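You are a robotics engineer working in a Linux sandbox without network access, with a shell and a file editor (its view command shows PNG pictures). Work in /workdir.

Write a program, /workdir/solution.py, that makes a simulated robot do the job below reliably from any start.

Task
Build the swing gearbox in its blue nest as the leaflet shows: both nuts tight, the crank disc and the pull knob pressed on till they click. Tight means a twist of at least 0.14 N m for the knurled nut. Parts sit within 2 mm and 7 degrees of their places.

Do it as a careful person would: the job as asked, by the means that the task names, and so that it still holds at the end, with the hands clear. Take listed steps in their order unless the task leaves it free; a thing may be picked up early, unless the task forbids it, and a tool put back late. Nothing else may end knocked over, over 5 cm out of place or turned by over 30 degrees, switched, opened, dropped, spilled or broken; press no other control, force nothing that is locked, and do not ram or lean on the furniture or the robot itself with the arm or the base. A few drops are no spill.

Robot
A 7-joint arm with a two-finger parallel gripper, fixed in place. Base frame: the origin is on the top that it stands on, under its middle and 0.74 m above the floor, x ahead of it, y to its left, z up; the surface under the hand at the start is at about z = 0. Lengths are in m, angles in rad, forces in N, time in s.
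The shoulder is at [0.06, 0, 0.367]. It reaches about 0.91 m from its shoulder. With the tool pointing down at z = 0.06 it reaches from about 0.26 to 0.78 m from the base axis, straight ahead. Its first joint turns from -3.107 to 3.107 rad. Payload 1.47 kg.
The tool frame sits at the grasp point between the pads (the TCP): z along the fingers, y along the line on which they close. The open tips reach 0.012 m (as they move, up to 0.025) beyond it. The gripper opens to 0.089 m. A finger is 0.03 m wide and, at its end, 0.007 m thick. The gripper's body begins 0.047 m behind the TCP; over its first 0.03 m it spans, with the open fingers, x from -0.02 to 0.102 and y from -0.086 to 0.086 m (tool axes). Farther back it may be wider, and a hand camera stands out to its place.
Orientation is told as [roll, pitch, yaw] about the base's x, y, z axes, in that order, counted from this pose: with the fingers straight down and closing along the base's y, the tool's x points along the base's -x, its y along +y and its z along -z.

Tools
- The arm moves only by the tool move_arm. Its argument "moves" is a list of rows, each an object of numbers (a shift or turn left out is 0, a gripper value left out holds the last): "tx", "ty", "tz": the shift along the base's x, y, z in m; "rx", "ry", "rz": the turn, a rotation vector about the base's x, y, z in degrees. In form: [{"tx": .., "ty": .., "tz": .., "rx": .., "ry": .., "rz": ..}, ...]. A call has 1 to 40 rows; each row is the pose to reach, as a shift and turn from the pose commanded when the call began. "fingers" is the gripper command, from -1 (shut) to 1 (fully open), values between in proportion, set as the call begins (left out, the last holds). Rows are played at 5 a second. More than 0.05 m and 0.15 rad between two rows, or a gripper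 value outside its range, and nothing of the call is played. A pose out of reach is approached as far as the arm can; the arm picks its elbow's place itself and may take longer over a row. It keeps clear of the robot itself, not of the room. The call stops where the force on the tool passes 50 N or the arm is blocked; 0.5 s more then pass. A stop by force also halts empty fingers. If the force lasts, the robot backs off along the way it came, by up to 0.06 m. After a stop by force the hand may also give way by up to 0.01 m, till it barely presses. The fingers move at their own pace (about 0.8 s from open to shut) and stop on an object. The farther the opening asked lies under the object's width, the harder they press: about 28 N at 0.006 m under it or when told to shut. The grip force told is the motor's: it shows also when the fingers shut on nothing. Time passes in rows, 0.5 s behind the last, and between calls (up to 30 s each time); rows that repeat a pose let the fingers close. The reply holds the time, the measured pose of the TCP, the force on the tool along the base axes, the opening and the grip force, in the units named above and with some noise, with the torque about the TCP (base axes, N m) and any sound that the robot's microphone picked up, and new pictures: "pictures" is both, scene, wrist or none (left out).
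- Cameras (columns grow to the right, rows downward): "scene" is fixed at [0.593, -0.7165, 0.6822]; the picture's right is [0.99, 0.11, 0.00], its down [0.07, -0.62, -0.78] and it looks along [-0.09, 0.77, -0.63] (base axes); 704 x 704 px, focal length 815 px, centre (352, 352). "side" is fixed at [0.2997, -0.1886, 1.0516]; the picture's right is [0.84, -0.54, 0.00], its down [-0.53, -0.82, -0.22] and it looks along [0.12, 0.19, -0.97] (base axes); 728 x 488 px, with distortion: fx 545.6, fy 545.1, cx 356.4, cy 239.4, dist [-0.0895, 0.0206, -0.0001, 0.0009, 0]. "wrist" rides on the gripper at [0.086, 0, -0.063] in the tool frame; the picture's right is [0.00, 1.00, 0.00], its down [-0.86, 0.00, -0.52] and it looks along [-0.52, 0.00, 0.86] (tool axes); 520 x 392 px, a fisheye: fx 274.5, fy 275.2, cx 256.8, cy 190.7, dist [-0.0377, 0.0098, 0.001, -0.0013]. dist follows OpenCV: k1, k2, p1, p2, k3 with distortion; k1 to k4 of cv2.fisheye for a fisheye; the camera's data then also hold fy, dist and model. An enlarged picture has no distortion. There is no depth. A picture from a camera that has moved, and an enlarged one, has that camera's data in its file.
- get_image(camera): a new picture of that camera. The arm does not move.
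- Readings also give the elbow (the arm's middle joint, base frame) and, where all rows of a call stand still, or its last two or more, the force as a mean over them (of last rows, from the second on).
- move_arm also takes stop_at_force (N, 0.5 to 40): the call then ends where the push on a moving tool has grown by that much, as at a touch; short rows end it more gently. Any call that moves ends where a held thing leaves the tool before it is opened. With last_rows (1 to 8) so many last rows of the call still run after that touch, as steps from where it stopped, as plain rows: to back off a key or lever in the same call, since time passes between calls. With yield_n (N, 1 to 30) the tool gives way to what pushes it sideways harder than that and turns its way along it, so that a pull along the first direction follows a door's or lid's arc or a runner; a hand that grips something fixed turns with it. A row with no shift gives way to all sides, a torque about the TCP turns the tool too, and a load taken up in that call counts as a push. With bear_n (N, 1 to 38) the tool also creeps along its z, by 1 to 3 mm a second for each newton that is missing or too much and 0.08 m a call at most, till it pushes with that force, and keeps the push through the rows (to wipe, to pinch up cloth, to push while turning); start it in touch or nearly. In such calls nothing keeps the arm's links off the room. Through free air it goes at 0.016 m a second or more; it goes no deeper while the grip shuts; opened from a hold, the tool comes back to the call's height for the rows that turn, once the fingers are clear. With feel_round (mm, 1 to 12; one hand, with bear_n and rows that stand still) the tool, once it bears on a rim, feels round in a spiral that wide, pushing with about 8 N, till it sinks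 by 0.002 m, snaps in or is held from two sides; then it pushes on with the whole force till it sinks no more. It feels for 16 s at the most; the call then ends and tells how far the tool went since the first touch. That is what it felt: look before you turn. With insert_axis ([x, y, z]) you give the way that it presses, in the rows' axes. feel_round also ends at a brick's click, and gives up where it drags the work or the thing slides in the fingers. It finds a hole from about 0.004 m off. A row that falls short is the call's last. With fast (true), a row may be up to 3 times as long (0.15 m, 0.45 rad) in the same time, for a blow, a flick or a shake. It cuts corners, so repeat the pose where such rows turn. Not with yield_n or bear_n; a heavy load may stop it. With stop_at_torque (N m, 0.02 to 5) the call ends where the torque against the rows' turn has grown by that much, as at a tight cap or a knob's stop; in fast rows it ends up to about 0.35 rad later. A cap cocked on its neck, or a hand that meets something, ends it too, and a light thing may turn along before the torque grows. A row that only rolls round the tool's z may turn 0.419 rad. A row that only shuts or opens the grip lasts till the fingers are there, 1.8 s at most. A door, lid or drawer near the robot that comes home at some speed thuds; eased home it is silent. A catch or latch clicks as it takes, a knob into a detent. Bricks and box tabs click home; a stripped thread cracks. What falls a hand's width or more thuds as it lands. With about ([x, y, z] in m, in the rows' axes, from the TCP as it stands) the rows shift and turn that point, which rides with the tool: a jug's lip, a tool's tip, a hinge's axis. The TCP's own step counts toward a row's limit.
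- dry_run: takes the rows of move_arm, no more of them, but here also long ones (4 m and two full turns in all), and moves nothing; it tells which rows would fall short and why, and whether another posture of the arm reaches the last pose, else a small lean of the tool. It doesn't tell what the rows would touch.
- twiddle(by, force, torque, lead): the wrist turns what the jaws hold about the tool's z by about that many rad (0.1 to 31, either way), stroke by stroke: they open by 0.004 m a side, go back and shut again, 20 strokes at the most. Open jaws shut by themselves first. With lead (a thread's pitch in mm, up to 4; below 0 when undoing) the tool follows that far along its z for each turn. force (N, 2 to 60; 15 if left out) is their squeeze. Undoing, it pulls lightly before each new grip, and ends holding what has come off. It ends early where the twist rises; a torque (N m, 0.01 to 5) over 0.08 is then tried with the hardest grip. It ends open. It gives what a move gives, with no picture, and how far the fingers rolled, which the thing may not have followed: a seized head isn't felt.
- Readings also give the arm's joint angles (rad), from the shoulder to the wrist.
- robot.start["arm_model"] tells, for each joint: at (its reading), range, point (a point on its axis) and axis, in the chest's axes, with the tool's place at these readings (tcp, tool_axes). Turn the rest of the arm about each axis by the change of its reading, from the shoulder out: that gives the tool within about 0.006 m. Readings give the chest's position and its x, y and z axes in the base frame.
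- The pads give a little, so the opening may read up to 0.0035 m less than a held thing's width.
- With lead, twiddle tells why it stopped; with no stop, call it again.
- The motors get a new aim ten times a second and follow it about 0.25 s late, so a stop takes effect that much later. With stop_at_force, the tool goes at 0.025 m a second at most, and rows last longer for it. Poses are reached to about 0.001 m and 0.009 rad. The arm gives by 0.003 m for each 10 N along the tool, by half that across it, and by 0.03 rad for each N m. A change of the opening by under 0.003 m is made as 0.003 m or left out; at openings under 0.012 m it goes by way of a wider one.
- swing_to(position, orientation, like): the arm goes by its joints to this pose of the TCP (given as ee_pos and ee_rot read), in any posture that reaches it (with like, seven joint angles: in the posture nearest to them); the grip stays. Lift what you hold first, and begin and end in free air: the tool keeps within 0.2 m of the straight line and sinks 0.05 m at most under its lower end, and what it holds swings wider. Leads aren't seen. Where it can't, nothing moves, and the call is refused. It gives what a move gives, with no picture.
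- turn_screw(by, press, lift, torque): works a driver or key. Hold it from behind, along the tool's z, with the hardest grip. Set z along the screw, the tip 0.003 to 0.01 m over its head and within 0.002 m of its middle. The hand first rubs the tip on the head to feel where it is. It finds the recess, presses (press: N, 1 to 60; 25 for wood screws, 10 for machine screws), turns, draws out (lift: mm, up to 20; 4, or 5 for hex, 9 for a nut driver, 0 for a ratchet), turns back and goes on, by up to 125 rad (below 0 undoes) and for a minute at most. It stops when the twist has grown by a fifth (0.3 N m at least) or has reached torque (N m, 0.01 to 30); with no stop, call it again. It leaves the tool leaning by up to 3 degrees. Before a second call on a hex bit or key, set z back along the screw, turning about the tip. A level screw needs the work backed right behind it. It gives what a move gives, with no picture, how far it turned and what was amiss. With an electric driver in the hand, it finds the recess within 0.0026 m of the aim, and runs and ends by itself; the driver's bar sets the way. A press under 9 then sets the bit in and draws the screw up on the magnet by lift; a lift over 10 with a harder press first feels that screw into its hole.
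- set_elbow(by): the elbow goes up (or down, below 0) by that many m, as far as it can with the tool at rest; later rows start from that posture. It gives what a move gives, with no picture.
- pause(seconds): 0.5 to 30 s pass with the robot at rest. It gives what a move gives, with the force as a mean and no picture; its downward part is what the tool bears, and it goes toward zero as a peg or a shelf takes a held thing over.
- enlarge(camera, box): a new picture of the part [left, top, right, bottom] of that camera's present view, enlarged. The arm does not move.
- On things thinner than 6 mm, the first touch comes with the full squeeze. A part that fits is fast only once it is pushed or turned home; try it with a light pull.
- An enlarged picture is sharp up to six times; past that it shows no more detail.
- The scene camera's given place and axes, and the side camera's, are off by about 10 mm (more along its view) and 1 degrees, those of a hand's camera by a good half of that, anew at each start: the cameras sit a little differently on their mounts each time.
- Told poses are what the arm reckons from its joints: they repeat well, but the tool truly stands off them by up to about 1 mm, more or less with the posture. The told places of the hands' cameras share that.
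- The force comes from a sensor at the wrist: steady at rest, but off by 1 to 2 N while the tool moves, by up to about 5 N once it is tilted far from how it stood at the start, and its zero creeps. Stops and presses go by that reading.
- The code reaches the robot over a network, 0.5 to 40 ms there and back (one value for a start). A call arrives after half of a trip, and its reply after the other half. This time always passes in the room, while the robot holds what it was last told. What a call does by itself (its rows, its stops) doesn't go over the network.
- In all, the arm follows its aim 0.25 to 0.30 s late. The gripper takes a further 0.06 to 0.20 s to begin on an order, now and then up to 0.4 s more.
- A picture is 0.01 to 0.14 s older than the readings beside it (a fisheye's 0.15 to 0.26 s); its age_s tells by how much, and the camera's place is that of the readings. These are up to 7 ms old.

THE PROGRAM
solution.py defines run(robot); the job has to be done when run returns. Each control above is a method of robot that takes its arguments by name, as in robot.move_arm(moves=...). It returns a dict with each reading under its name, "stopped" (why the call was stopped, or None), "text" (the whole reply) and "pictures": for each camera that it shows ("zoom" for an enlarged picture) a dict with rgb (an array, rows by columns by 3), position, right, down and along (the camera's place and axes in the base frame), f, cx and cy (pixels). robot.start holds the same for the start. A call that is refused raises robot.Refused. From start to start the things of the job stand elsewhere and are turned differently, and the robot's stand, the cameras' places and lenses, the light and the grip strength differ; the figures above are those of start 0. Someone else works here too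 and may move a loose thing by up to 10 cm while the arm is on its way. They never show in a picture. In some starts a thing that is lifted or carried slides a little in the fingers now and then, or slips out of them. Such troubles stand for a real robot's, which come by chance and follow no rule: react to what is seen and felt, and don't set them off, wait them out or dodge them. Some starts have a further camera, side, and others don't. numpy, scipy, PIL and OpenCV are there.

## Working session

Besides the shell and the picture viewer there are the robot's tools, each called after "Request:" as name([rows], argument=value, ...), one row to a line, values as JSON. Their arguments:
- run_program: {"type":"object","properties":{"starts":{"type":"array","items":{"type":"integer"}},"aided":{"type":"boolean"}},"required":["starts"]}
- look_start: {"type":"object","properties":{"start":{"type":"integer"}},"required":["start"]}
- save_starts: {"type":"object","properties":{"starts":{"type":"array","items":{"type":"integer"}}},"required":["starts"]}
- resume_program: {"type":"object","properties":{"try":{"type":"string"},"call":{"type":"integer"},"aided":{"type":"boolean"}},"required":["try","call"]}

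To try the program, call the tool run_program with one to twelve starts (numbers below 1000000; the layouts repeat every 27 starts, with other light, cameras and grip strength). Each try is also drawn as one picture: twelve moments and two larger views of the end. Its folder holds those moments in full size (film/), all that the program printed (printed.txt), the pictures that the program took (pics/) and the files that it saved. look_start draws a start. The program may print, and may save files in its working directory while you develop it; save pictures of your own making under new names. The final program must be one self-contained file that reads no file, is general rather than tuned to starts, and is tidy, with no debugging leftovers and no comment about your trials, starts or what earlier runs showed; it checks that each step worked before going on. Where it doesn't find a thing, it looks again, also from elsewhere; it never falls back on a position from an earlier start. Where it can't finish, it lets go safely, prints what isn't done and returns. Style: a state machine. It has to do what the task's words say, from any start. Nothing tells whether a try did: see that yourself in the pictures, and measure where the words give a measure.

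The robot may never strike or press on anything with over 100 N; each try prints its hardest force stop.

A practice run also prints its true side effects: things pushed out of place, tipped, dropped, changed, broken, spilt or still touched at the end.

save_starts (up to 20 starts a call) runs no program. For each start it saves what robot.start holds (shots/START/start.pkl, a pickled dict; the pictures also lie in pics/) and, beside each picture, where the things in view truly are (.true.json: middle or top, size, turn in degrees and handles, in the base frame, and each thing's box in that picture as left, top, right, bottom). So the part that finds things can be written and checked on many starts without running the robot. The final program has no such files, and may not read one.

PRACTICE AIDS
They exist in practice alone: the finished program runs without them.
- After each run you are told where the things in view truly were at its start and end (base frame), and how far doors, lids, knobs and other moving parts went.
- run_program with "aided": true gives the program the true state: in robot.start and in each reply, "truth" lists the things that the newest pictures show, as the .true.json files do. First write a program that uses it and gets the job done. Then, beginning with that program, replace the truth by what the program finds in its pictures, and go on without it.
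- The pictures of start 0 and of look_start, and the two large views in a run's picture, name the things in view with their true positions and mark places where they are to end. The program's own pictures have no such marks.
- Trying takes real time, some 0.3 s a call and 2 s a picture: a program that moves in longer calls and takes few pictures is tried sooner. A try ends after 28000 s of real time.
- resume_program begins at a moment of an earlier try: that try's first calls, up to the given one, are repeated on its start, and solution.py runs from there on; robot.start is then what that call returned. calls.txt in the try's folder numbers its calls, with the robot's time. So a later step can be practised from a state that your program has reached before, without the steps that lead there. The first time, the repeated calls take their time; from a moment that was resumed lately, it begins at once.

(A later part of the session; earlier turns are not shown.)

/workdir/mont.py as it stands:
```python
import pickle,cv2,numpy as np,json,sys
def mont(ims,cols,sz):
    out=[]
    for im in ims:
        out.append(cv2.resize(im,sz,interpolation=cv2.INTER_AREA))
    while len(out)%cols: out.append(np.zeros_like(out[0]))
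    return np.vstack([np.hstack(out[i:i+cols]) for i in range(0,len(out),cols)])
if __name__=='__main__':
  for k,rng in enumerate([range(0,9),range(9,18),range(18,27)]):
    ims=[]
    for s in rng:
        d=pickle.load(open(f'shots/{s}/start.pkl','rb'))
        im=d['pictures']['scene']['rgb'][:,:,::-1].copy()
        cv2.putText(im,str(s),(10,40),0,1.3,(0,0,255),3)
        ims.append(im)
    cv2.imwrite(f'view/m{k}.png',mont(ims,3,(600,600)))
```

View /workdir/view/m0.png

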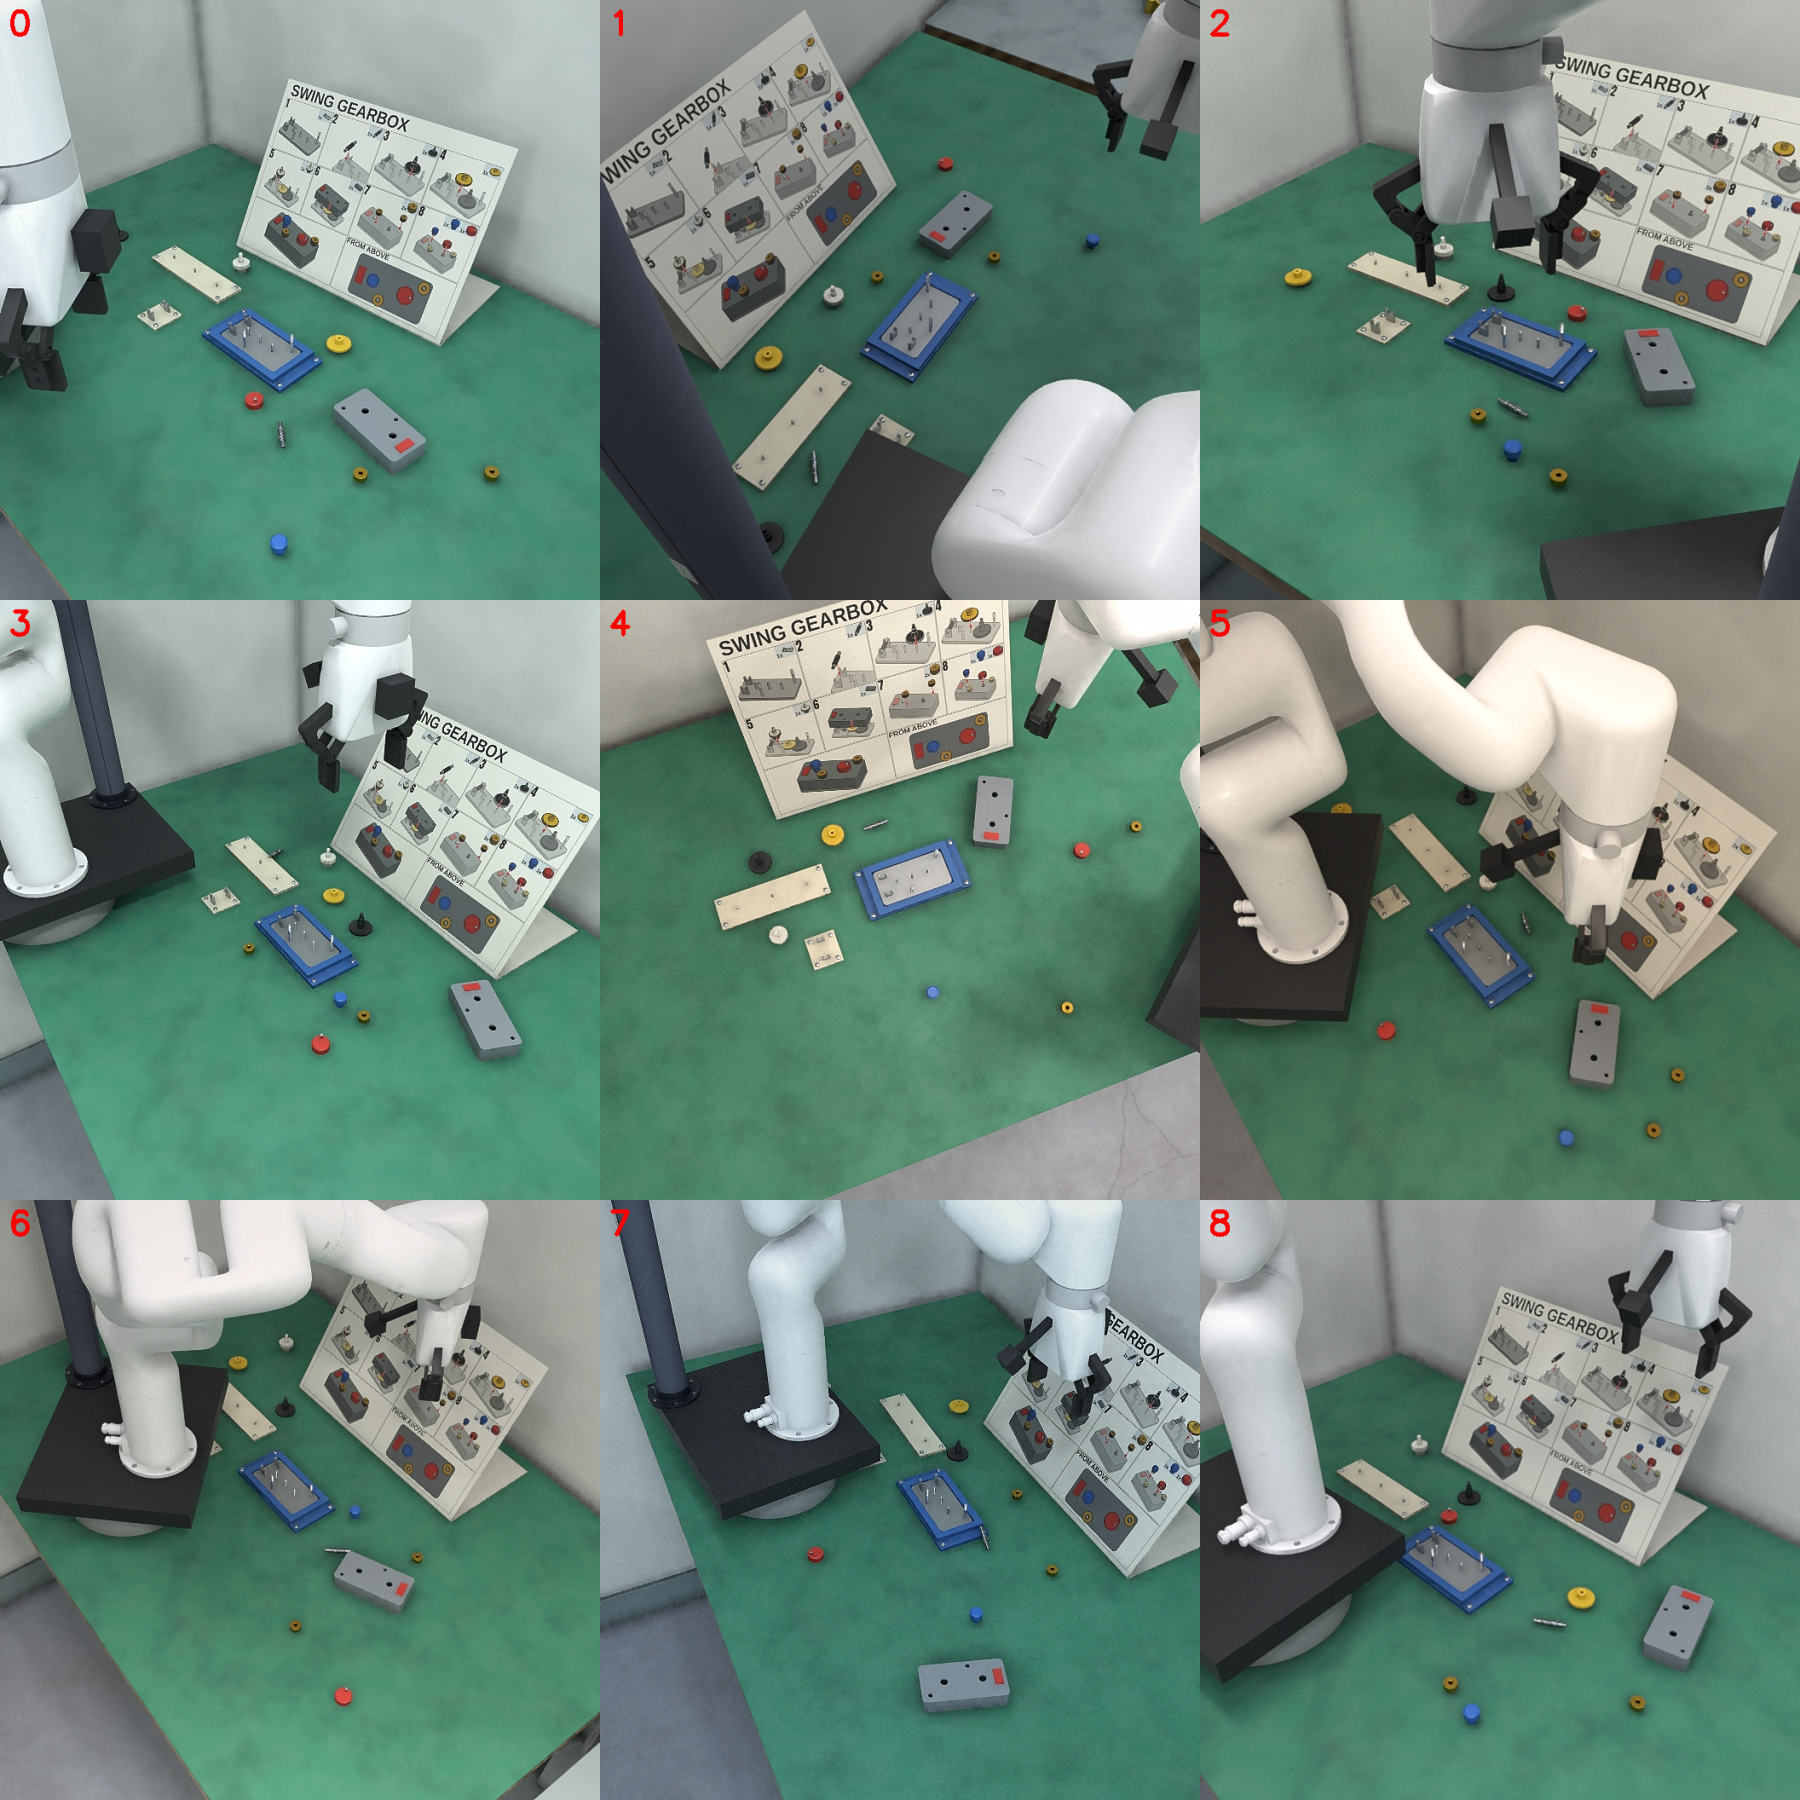

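View /workdir/view/m1.png

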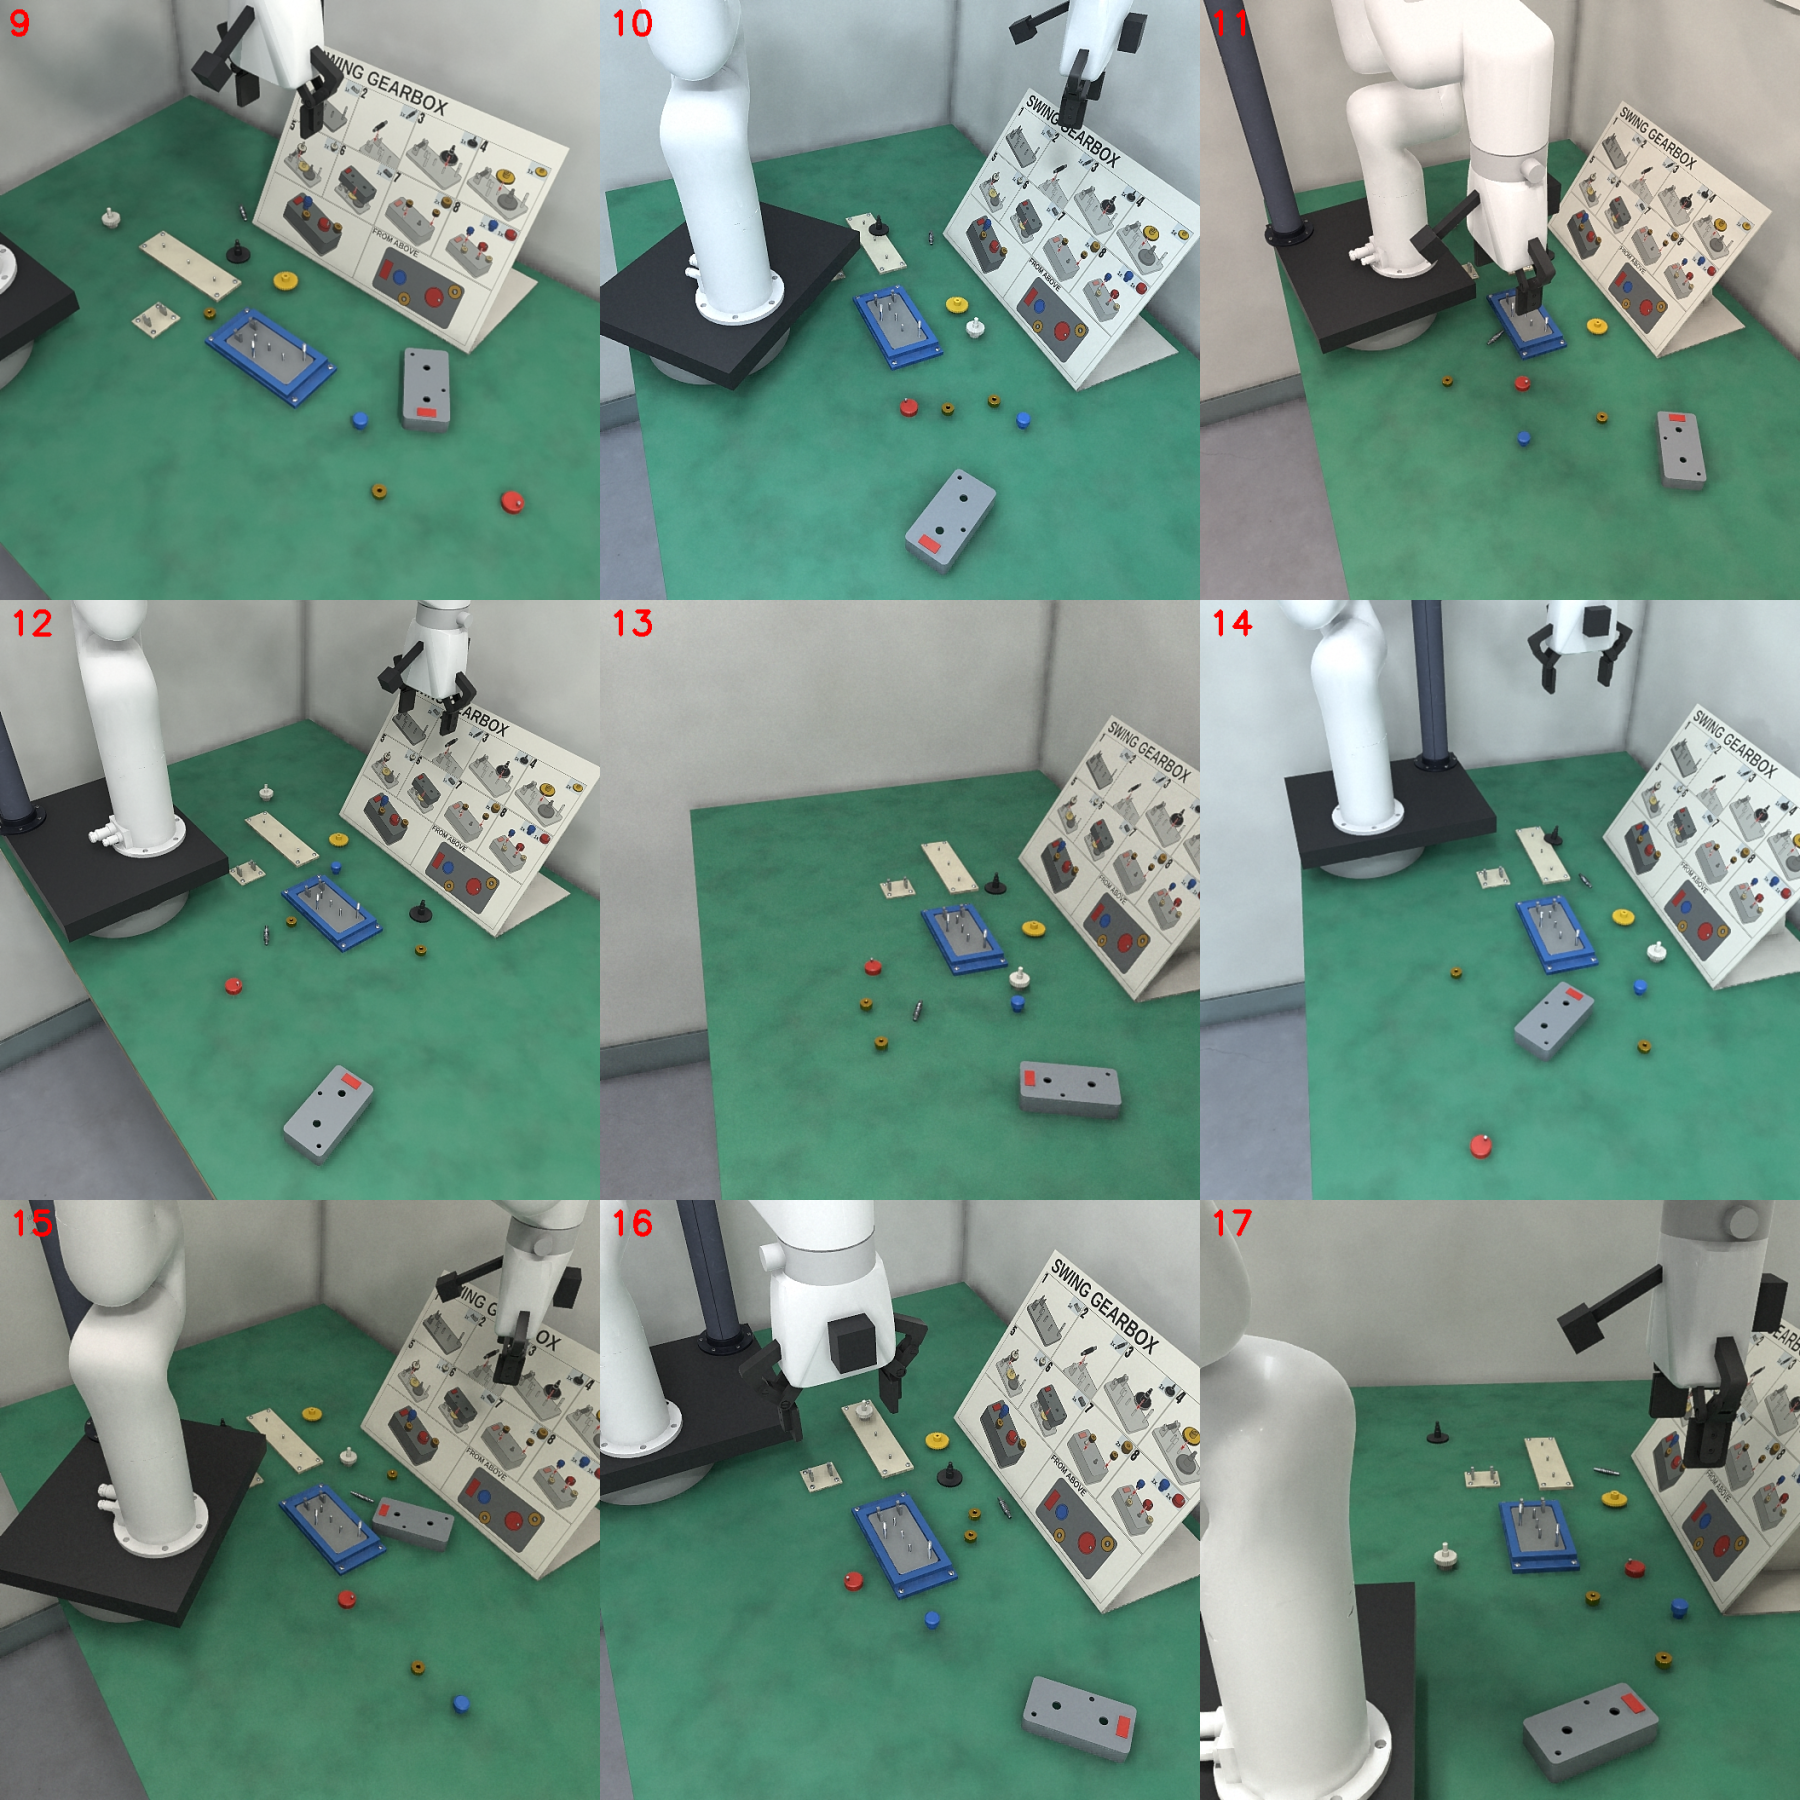

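```bash
cd /workdir; python3 - <<'E'
import pickle,json,glob,numpy as np
for s in range(40):
    T={}
    for c in ['scene','side','wrist']:
        try: j=json.load(open(f'shots/{s}/pics/000_{c}.true.json'))
        except: continue
        for t in j['things']:
            T[(t['name'],tuple(t['centre']))]=t
    o=[]
    for (n,c),t in sorted(T.items()):
        o.append(f"{n.split()[0][:3]}{n.split()[-1][:2]} {np.hypot(c[0],c[1]):.2f}@{np.degrees(np.arctan2(c[1],c[0])):.0f}"+(f" y{t['yaw']:.0f}" if n in('gearbox plate','gearbox cover') else '')+(f" z{c[2]} t{t['tilt']}" if n=='steel worm' else ''))
    print(s,' | '.join(o))
names=set()
for f in glob.glob('shots/*/pics/*.true.json'):
    for t in json.load(open(f))['things']:
        names.add((t['name'],tuple(t['size']),tuple(t['foot_top_z']),tuple(k for k in t.keys() if k not in ('name','centre','size','yaw','tilt','foot_top_z','box'))))
for n in sorted(names): print(n)
E
```

```text
0 cradi 0.46@-10 | crage 0.33@66 | geaco 0.63@-11 y134 | idlge 0.56@5 | knunu 0.63@-17 | knunu 0.78@-12 | pulkn 0.59@-30 | stewo 0.51@-15 z0.004 t176 | worge 0.44@31
1 cradi 0.76@29 | crage 0.28@89 | geaco 0.62@28 y-12 | geapl 0.44@36 y-7 | idlge 0.46@63 | knunu 0.53@41 | knunu 0.55@22 | pulkn 0.61@9 | stewo 0.30@69 z0.004 t176 | worge 0.51@49
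2 cradi 0.57@7 | crage 0.65@14 | geaco 0.43@1 y175 | geapl 0.53@17 y-134 | idlge 0.84@31 | knunu 0.33@29 | knunu 0.45@30 | pulkn 0.39@31 | stewo 0.44@25 z0.004 t176 | worge 0.78@16
3 cradi 0.55@22 | crage 0.53@48 | geaco 0.74@34 y-23 | geale 0.69@59 | geapl 0.45@42 y0 | idlge 0.49@56 | knunu 0.37@36 | knunu 0.58@29 | pulkn 0.54@30 | stewo 0.41@75 z0.006 t10 | worge 0.49@68
4 cradi 0.33@1 | crage 0.82@21 | geaco 0.48@3 y-65 | geale 0.72@-0 | geapl 0.57@20 y-128 | idlge 0.71@16 | knunu 0.33@47 | knunu 0.28@-16 | pulkn 0.53@39 | stewo 0.65@13 z0.004 t176 | worge 0.77@30
5 cradi 0.21@-33 | crage 0.44@54 | geaco 0.49@-15 y-99 | geale 0.53@19 | geapl 0.30@4 y-51 | idlge 0.31@83 | knunu 0.59@-24 | knunu 0.61@-16 | pulkn 0.50@-31 | stewo 0.38@11 z0.004 t176 | worge 0.35@26
6 cradi 0.53@-41 | crage 0.33@43 | geaco 0.46@-20 y158 | geale 0.52@24 | geapl 0.27@6 y-46 | idlge 0.37@69 | knunu 0.40@-38 | knunu 0.51@-11 | pulkn 0.39@-2 | stewo 0.38@-14 z0.004 t176 | worge 0.47@62
7 cradi 0.21@-97 | crage 0.32@-21 | geaco 0.53@-86 y156 | geale 0.55@-31 | geapl 0.30@-47 y-96 | idlge 0.38@-1 | knunu 0.50@-57 | knunu 0.42@-38 | pulkn 0.45@-74 | stewo 0.39@-55 z0.01 t41 | worge 0.24@43
8 cradi 0.29@-13 | crage 0.35@-9 | geaco 0.54@-56 y-170 | geale 0.51@-17 | geapl 0.25@-35 y-94 | idlge 0.42@-50 | knunu 0.29@-79 | knunu 0.50@-70 | pulkn 0.34@-84 | stewo 0.38@-56 z0.004 t176 | worge 0.40@15
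9 cradi 0.77@-66 | crage 0.43@-21 | geaco 0.66@-55 y35 | geale 0.66@-30 | geapl 0.44@-50 y-89 | idlge 0.48@-32 | knunu 0.62@-69 | knunu 0.36@-38 | pulkn 0.58@-61 | stewo 0.49@-11 z0.004 t176 | worge 0.32@9
10 cradi 0.34@-1 | crage 0.36@74 | geaco 0.48@-17 y80 | geale 0.55@38 | geapl 0.28@29 y-41 | idlge 0.38@35 | knunu 0.39@2 | knunu 0.44@7 | pulkn 0.49@4 | stewo 0.43@62 z0.004 t176 | worge 0.40@26
11 cradi 0.32@-65 | crage 0.36@-3 | geaco 0.58@-62 y-125 | geapl 0.27@-37 y-97 | idlge 0.40@-37 | knunu 0.23@-82 | knunu 0.46@-63 | pulkn 0.40@-78 | stewo 0.23@-50 z0.004 t176 | worge 0.29@36
12 cradi 0.30@-82 | crage 0.51@-42 | geaco 0.54@-87 y-164 | geale 0.59@-24 | geapl 0.36@-44 y-90 | idlge 0.41@-14 | knunu 0.30@-51 | knunu 0.52@-52 | pulkn 0.37@-27 | stewo 0.27@-59 z0.004 t176 | worge 0.38@16
13 cradi 0.78@18 | crage 0.90@-2 | geaco 0.44@11 y-115 | idlge 0.76@-3 | knunu 0.64@25 | knunu 0.71@22 | pulkn 0.60@7 | stewo 0.66@18 z0.004 t176 | worge 0.64@4
14 cradi 0.67@0 | crage 0.37@72 | geaco 0.56@17 y-60 | geale 0.63@56 | geapl 0.43@33 y-5 | idlge 0.51@45 | knunu 0.40@8 | knunu 0.66@23 | pulkn 0.60@30 | stewo 0.43@54 z0.004 t109 | worge 0.59@38
15 cradi 0.32@2 | crage 0.32@86 | geaco 0.42@24 y-6 | geale 0.58@35 | geapl 0.30@28 y-41 | idlge 0.44@68 | knunu 0.44@40 | knunu 0.44@-9 | pulkn 0.50@-12 | stewo 0.37@36 z0.004 t176 | worge 0.39@49
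16 cradi 0.42@28 | crage 0.47@59 | geaco 0.75@28 y-135 | geapl 0.44@41 y-1 | idlge 0.45@68 | knunu 0.52@50 | knunu 0.52@46 | pulkn 0.54@29 | stewo 0.56@53 z0.004 t176 | worge 0.35@79
17 cradi 0.54@41 | crage 0.80@78 | geaco 0.31@17 y-158 | geale 0.75@39 | geapl 0.54@57 y-89 | idlge 0.68@52 | knunu 0.46@41 | knunu 0.44@26 | pulkn 0.51@32 | stewo 0.76@56 z0.004 t176 | worge 0.42@66
18 cradi 0.50@-34 | crage 0.44@1 | geaco 0.61@-20 y92 | geapl 0.31@2 y-49 | idlge 0.33@20 | knunu 0.32@-34 | knunu 0.44@-13 | pulkn 0.41@11 | stewo 0.43@-22 z0.004 t176 | worge 0.27@50
19 cradi 0.30@31 | crage 0.79@43 | geaco 0.38@18 y130 | geapl 0.52@33 y-131 | idlge 0.86@27 | knunu 0.27@51 | knunu 0.50@23 | pulkn 0.45@42 | stewo 0.57@25 z0.004 t176 | worge 0.63@24
20 cradi 0.43@-64 | crage 0.63@-37 | geaco 0.50@-48 y152 | geapl 0.50@-34 y176 | idlge 0.85@-28 | knunu 0.27@-39 | knunu 0.35@-33 | pulkn 0.32@-63 | stewo 0.37@-50 z0.004 t176 | worge 0.82@-19
21 cradi 0.57@-8 | crage 0.51@3 | geaco 0.62@-22 y-179 | geale 0.66@12 | geapl 0.45@-9 y-48 | idlge 0.24@42 | knunu 0.62@-10 | knunu 0.64@-7 | pulkn 0.66@-32 | stewo 0.34@31 z0.01 t4 | worge 0.39@16
22 cradi 0.72@20 | crage 0.35@91 | geaco 0.75@33 y-130 | geale 0.61@61 | geapl 0.44@36 y-3 | idlge 0.48@51 | knunu 0.66@23 | knunu 0.64@12 | pulkn 0.43@7 | stewo 0.43@89 z0.004 t176 | worge 0.51@21
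23 cradi 0.63@-7 | crage 0.52@3 | geaco 0.76@-26 y63 | geale 0.65@12 | geapl 0.44@-7 y-45 | idlge 0.55@35 | knunu 0.35@-19 | knunu 0.54@-18 | pulkn 0.64@-24 | stewo 0.43@22 z0.004 t176 | worge 0.47@44
24 cradi 0.28@-6 | crage 0.46@70 | geaco 0.50@-1 y153 | geale 0.58@20 | geapl 0.34@13 y-39 | idlge 0.40@59 | knunu 0.27@7 | knunu 0.44@11 | pulkn 0.50@-21 | stewo 0.26@99 z0.004 t176 | worge 0.39@23
25 cradi 0.59@-32 | crage 0.42@7 | geaco 0.52@-45 y173 | geale 0.60@-5 | geapl 0.34@-20 y-84 | idlge 0.42@-10 | knunu 0.42@-46 | knunu 0.53@-30 | pulkn 0.26@-8 | stewo 0.33@42 z0.004 t176 | worge 0.46@-37
26 cradi 0.54@-4 | crage 0.74@35 | geaco 0.42@-15 y-149 | geale 0.71@-5 | geapl 0.54@15 y-136 | idlge 0.73@12 | knunu 0.33@10 | knunu 0.33@-1 | pulkn 0.27@12 | stewo 0.59@7 z0.004 t176 | worge 0.39@13
27 cradi 0.46@-10 | crage 0.33@66 | geaco 0.63@-11 y134 | geale 0.64@24 | geapl 0.44@4 y-39 | idlge 0.56@5 | knunu 0.63@-17 | knunu 0.78@-12 | pulkn 0.59@-30 | stewo 0.51@-15 z0.004 t176 | worge 0.44@31
28 cradi 0.76@29 | crage 0.28@89 | geaco 0.62@28 y-12 | geale 0.66@54 | geapl 0.44@36 y-7 | idlge 0.46@63 | knunu 0.53@41 | knunu 0.55@22 | pulkn 0.61@9 | stewo 0.30@69 z0.004 t176 | worge 0.51@49
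29 cradi 0.57@7 | crage 0.65@14 | geaco 0.43@1 y175 | idlge 0.84@31 | knunu 0.33@29 | knunu 0.45@30 | pulkn 0.39@31 | stewo 0.44@25 z0.004 t176 | worge 0.78@16
30 cradi 0.55@22 | crage 0.53@48 | geaco 0.74@34 y-23 | geale 0.69@59 | geapl 0.45@42 y0 | idlge 0.49@56 | knunu 0.37@36 | knunu 0.58@29 | pulkn 0.54@30 | stewo 0.41@75 z0.006 t10 | worge 0.49@68
31 cradi 0.33@1 | crage 0.82@21 | geaco 0.48@3 y-65 | geapl 0.57@20 y-128 | idlge 0.71@16 | knunu 0.33@47 | knunu 0.28@-16 | pulkn 0.53@39 | stewo 0.65@13 z0.004 t176 | worge 0.77@30
32 cradi 0.21@-33 | crage 0.44@54 | geaco 0.49@-15 y-99 | geale 0.53@19 | geapl 0.30@4 y-51 | idlge 0.31@83 | knunu 0.59@-24 | knunu 0.61@-16 | pulkn 0.50@-31 | stewo 0.38@11 z0.004 t176 | worge 0.35@26
33 cradi 0.53@-41 | crage 0.33@43 | geaco 0.46@-20 y158 | geale 0.52@24 | geapl 0.27@6 y-46 | idlge 0.37@69 | knunu 0.40@-38 | knunu 0.51@-11 | pulkn 0.39@-2 | stewo 0.38@-14 z0.004 t176 | worge 0.47@62
34 cradi 0.21@-97 | crage 0.32@-21 | geaco 0.53@-86 y156 | geale 0.55@-31 | geapl 0.30@-47 y-96 | idlge 0.38@-1 | knunu 0.50@-57 | knunu 0.42@-38 | pulkn 0.45@-74 | stewo 0.39@-55 z0.01 t41 | worge 0.24@43
35 cradi 0.29@-13 | crage 0.35@-9 | geaco 0.54@-56 y-170 | geale 0.51@-17 | geapl 0.25@-35 y-94 | idlge 0.42@-50 | knunu 0.29@-79 | knunu 0.50@-70 | pulkn 0.34@-84 | stewo 0.38@-56 z0.004 t176 | worge 0.40@15
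36 cradi 0.77@-66 | crage 0.43@-21 | geaco 0.66@-55 y35 | geale 0.66@-30 | geapl 0.44@-50 y-89 | idlge 0.48@-32 | knunu 0.62@-69 | knunu 0.36@-38 | pulkn 0.58@-61 | stewo 0.49@-11 z0.004 t176 | worge 0.32@9
37 cradi 0.34@-1 | crage 0.36@74 | geaco 0.48@-17 y80 | geale 0.55@38 | geapl 0.28@29 y-41 | idlge 0.38@35 | knunu 0.39@2 | knunu 0.44@7 | pulkn 0.49@4 | stewo 0.43@62 z0.004 t176 | worge 0.40@26
38 cradi 0.32@-65 | crage 0.36@-3 | geaco 0.58@-62 y-125 | geale 0.51@-17 | geapl 0.27@-37 y-97 | idlge 0.40@-37 | knunu 0.23@-82 | knunu 0.46@-63 | pulkn 0.40@-78 | stewo 0.23@-50 z0.004 t176 | worge 0.29@36
39 cradi 0.30@-82 | crage 0.51@-42 | geaco 0.54@-87 y-164 | geapl 0.36@-44 y-90 | idlge 0.41@-14 | knunu 0.30@-51 | knunu 0.52@-52 | pulkn 0.37@-27 | stewo 0.27@-59 z0.004 t176 | worge 0.38@16
('crank disc', (0.025, 0.025, 0.018), (0.0, 0.018), ())
('crank gear', (0.037, 0.037, 0.034), (-0.001, 0.042), ())
('crank gear', (0.037, 0.037, 0.034), (0.0, 0.034), ())
('crank gear', (0.037, 0.037, 0.034), (0.006, 0.04), ())
('gearbox cover', (0.116, 0.058, 0.027), (0.0, 0.027), ())
('gearbox leaflet', (0.42, 0.193, 0.265), (0.0, 0.265), ())
('gearbox plate', (0.116, 0.058, 0.039), (0.008, 0.047), ())
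('idler gear', (0.035, 0.035, 0.019), (0.0, 0.019), ())
('knurled nut', (0.017, 0.017, 0.012), (0.0, 0.012), ())
('pull knob', (0.019, 0.019, 0.02), (0.0, 0.02), ())
('steel worm', (0.009, 0.042, 0.009), (-0.003, 0.023), ())
('steel worm', (0.009, 0.042, 0.009), (-0.002, 0.015), ())
('steel worm', (0.009, 0.042, 0.009), (-0.001, 0.01), ())
('steel worm', (0.009, 0.042, 0.009), (0.0, 0.009), ())
('steel worm', (0.009, 0.042, 0.009), (0.006, 0.015), ())
('worm gear', (0.027, 0.027, 0.036), (0.0, 0.036), ())
('worm gear', (0.027, 0.027, 0.036), (0.006, 0.042), ())
```

View /workdir/view/m2.png

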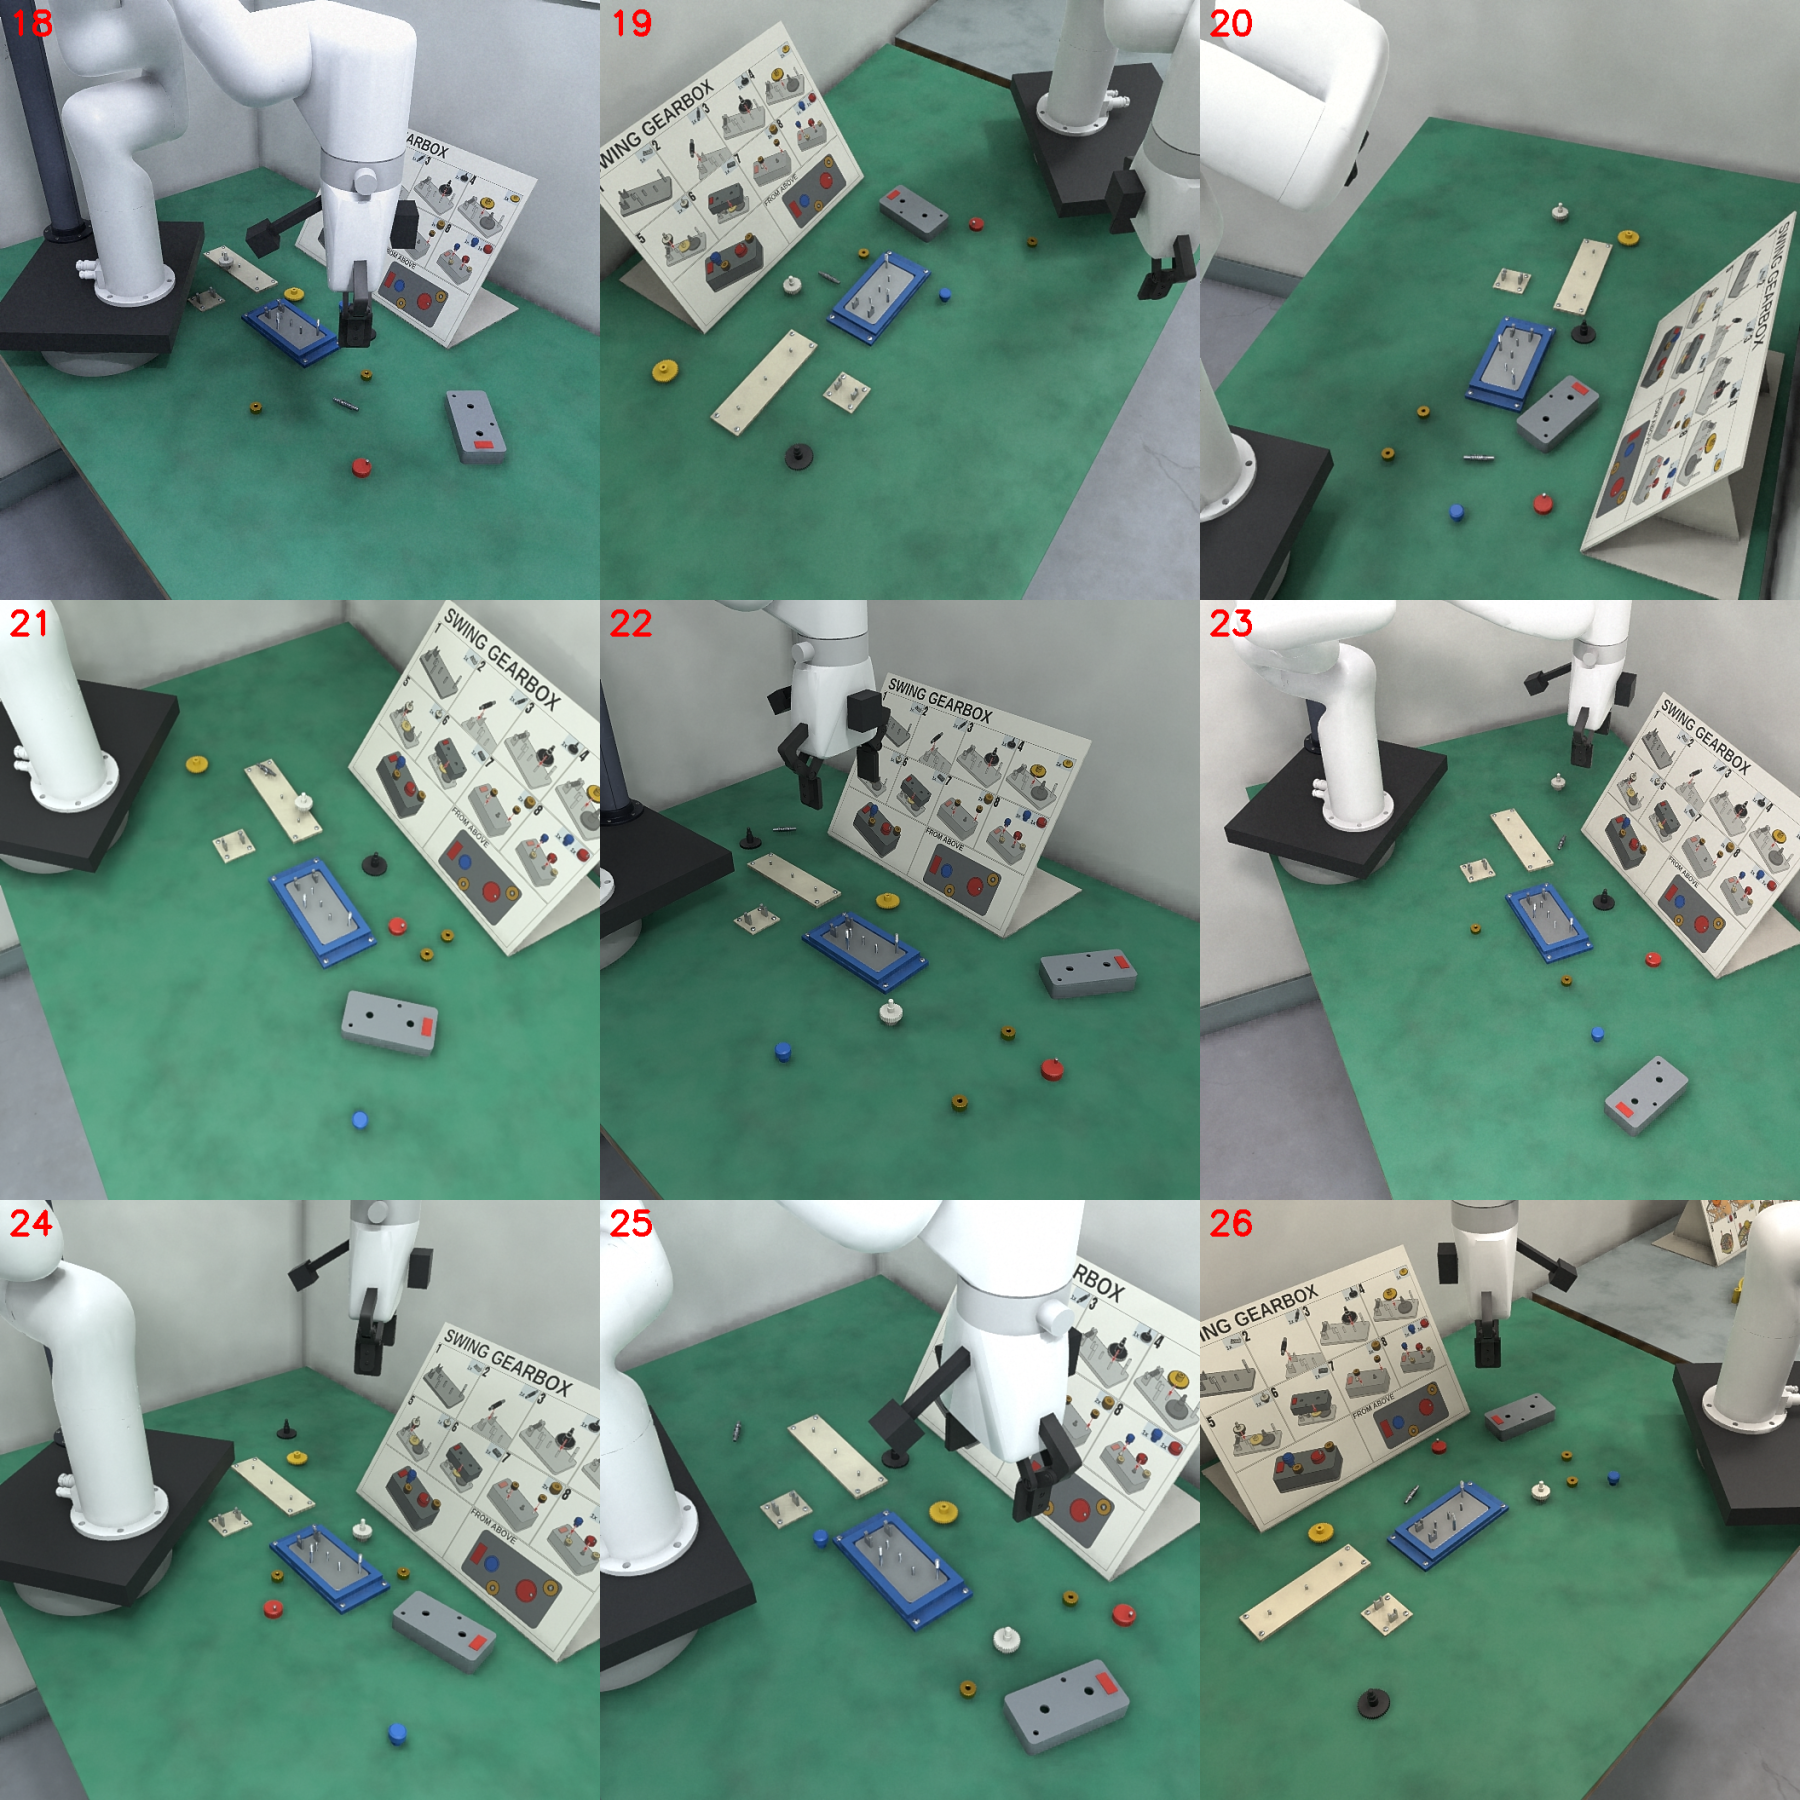

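```bash
cd /workdir; cat > solution.py <<'E'
import numpy as np, cv2
def run(robot):
    print(robot.start['text'])
    for i,b in enumerate([[20,0,490,260],[120,20,260,160],[230,0,370,140],[350,0,490,140],[150,100,290,240],[270,70,410,210],[350,70,490,210],[290,270,450,390],[110,290,320,450]]):
        r=robot.enlarge(camera='scene',box=b)
        z=r['pictures']['zoom']
        print(b,{k:(v if k!='rgb' else v.shape) for k,v in z.items()})
    print(r['text'])
E
```

```text
(no output)
```

Request:
run_program(starts=[4], aided=true)

```text
start 4: the program ran to its end; ended at 0 s after 9 calls; force stops 0; side effects: none; picture: runs/004_start4/film.png
truly, at the start (base frame, m): crank gear middle [0.762, 0.296, 0.017], turned -32.0 degrees; idler gear middle [0.685, 0.196, 0.01], turned -163.0 degrees; worm gear middle [0.665, 0.381, 0.018], turned 69.0 degrees; steel worm middle [0.636, 0.142, 0.004], turned -37.0 degrees; gearbox cover middle [0.482, 0.026, 0.014], turned -65.0 degrees; knurled nut middle [0.229, 0.244, 0.006], turned 155.0 degrees; knurled nut middle [0.268, -0.076, 0.006], turned -94.0 degrees; crank disc middle [0.325, 0.006, 0.009], turned 91.0 degrees; pull knob middle [0.415, 0.331, 0.01], turned 96.0 degrees; gearbox leaflet middle [0.72, -0.003, 0.133], turned -130.0 degrees; gearbox plate middle [0.536, 0.191, 0.028], turned -128.0 degrees
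truly, at the end (base frame, m): crank gear middle [0.762, 0.296, 0.017], turned -32.0 degrees; idler gear middle [0.685, 0.196, 0.01], turned -163.0 degrees; worm gear middle [0.665, 0.381, 0.018], turned 69.0 degrees; steel worm middle [0.636, 0.142, 0.004], turned -37.0 degrees; gearbox cover middle [0.482, 0.026, 0.014], turned -65.0 degrees; knurled nut middle [0.229, 0.244, 0.006], turned 155.0 degrees; knurled nut middle [0.268, -0.076, 0.006], turned -94.0 degrees; crank disc middle [0.325, 0.006, 0.009], turned 91.0 degrees; pull knob middle [0.415, 0.331, 0.01], turned 96.0 degrees; gearbox leaflet middle [0.72, -0.003, 0.133], turned -130.0 degrees; gearbox plate middle [0.536, 0.191, 0.028], turned -128.0 degrees
31, 0.4439, 0.9569]), 'right': array([-0.8546, -0.5193,  0.    ]), 'down': array([-0.5015,  0.8253, -0.2594]), 'along': array([ 0.1347, -0.2217, -0.9658]), 'f': 1063.0, 'cx': 497.3, 'cy': 527.3, 'age_s': 0.054, 'rgb': (704, 704, 3)}
[120, 20, 260, 160] {'position': array([0.4031, 0.4439, 0.9569]), 'right': array([-0.8546, -0.5193,  0.    ]), 'down': array([-0.5015,  0.8253, -0.2594]), 'along': array([ 0.1347, -0.2217, -0.9658]), 'f': 3568.6, 'cx': 1166.6, 'cy': 1669.5, 'age_s': 0.051, 'rgb': (704, 704, 3)}
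[230, 0, 370, 140] {'position': array([0.4031, 0.4439, 0.9569]), 'right': array([-0.8546, -0.5193,  0.    ]), 'down': array([-0.5015,  0.8253, -0.2594]), 'along': array([ 0.1347, -0.2217, -0.9658]), 'f': 3568.6, 'cx': 613.5, 'cy': 1770.1, 'age_s': 0.024, 'rgb': (704, 704, 3)}
[350, 0, 490, 140] {'position': array([0.4031, 0.4439, 0.9569]), 'right': array([-0.8546, -0.5193,  0.    ]), 'down': array([-0.5015,  0.8253, -0.2594]), 'along': array([ 0.1347, -0.2217, -0.9658]), 'f': 3568.6, 'cx': 10.1, 'cy': 1770.1, 'age_s': 0.044, 'rgb': (704, 704, 3)}
[150, 100, 290, 240] {'position': array([0.4031, 0.4439, 0.9569]), 'right': array([-0.8546, -0.5193,  0.    ]), 'down': array([-0.5015,  0.8253, -0.2594]), 'along': array([ 0.1347, -0.2217, -0.9658]), 'f': 3568.6, 'cx': 1015.8, 'cy': 1267.2, 'age_s': 0.05, 'rgb': (704, 704, 3)}
[270, 70, 410, 210] {'position': array([0.4031, 0.4439, 0.9569]), 'right': array([-0.8546, -0.5193,  0.    ]), 'down': array([-0.5015,  0.8253, -0.2594]), 'along': array([ 0.1347, -0.2217, -0.9658]), 'f': 3568.6, 'cx': 412.3, 'cy': 1418.1, 'age_s': 0.047, 'rgb': (704, 704, 3)}
[350, 70, 490, 210] {'position': array([0.4031, 0.4439, 0.9569]), 'right': array([-0.8546, -0.5193,  0.    ]), 'down': array([-0.5015,  0.8253, -0.2594]), 'along': array([ 0.1347, -0.2217, -0.9658]), 'f': 3568.6, 'cx': 10.1, 'cy': 1418.1, 'age_s': 0.054, 'rgb': (704, 704, 3)}
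[290, 270, 450, 390] {'position': array([0.4031, 0.4439, 0.9569]), 'right': array([-0.8546, -0.5193,  0.    ]), 'down': array([-0.5015,  0.8253, -0.2594]), 'along': array([ 0.1347, -0.2217, -0.9658]), 'f': 3122.5, 'cx': 272.8, 'cy': 448.8, 'age_s': 0.05, 'rgb': (704, 704, 3)}
[110, 290, 320, 450] {'position': array([0.4031, 0.4439, 0.9569]), 'right': array([-0.8546, -0.5193,  0.    ]), 'down': array([-0.5015,  0.8253, -0.2594]), 'along': array([ 0.1347, -0.2217, -0.9658]), 'f': 2379.0, 'cx': 811.3, 'cy': 291.7, 'age_s': 0.057, 'rgb': (704, 704, 3)}
3.35 times; it has an f, cx and cy of its own
```

```bash
cd /workdir; ls runs/004_start4 runs/004_start4/pics; cat runs/004_start4/calls.txt; python3 - <<'E'
import cv2,glob,numpy as np
from mont import mont
f=sorted(glob.glob('runs/004_start4/pics/*zoom*.png'))
ims=[cv2.imread(x) for x in f]
cv2.imwrite('view/a.png',mont(ims[1:7],3,(640,640)))
cv2.imwrite('view/b.png',mont(ims[7:9],2,(704,704)))
E
```

```text
runs/004_start4:
calls.txt
film
film.png
pics
printed.txt
solution.py

runs/004_start4/pics:
000_scene.json
000_scene.png
000_side.json
000_side.png
000_wrist.json
000_wrist.png
001_zoom.json
001_zoom.png
002_zoom.json
002_zoom.png
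003_zoom.json
003_zoom.png
004_zoom.json
004_zoom.png
005_zoom.json
005_zoom.png
006_zoom.json
006_zoom.png
007_zoom.json
007_zoom.png
008_zoom.json
008_zoom.png
009_zoom.json
009_zoom.png
1 0.1 s enlarge
2 0.1 s enlarge
3 0.1 s enlarge
4 0.1 s enlarge
5 0.2 s enlarge
6 0.2 s enlarge
7 0.2 s enlarge
8 0.3 s enlarge
9 0.3 s enlarge
```

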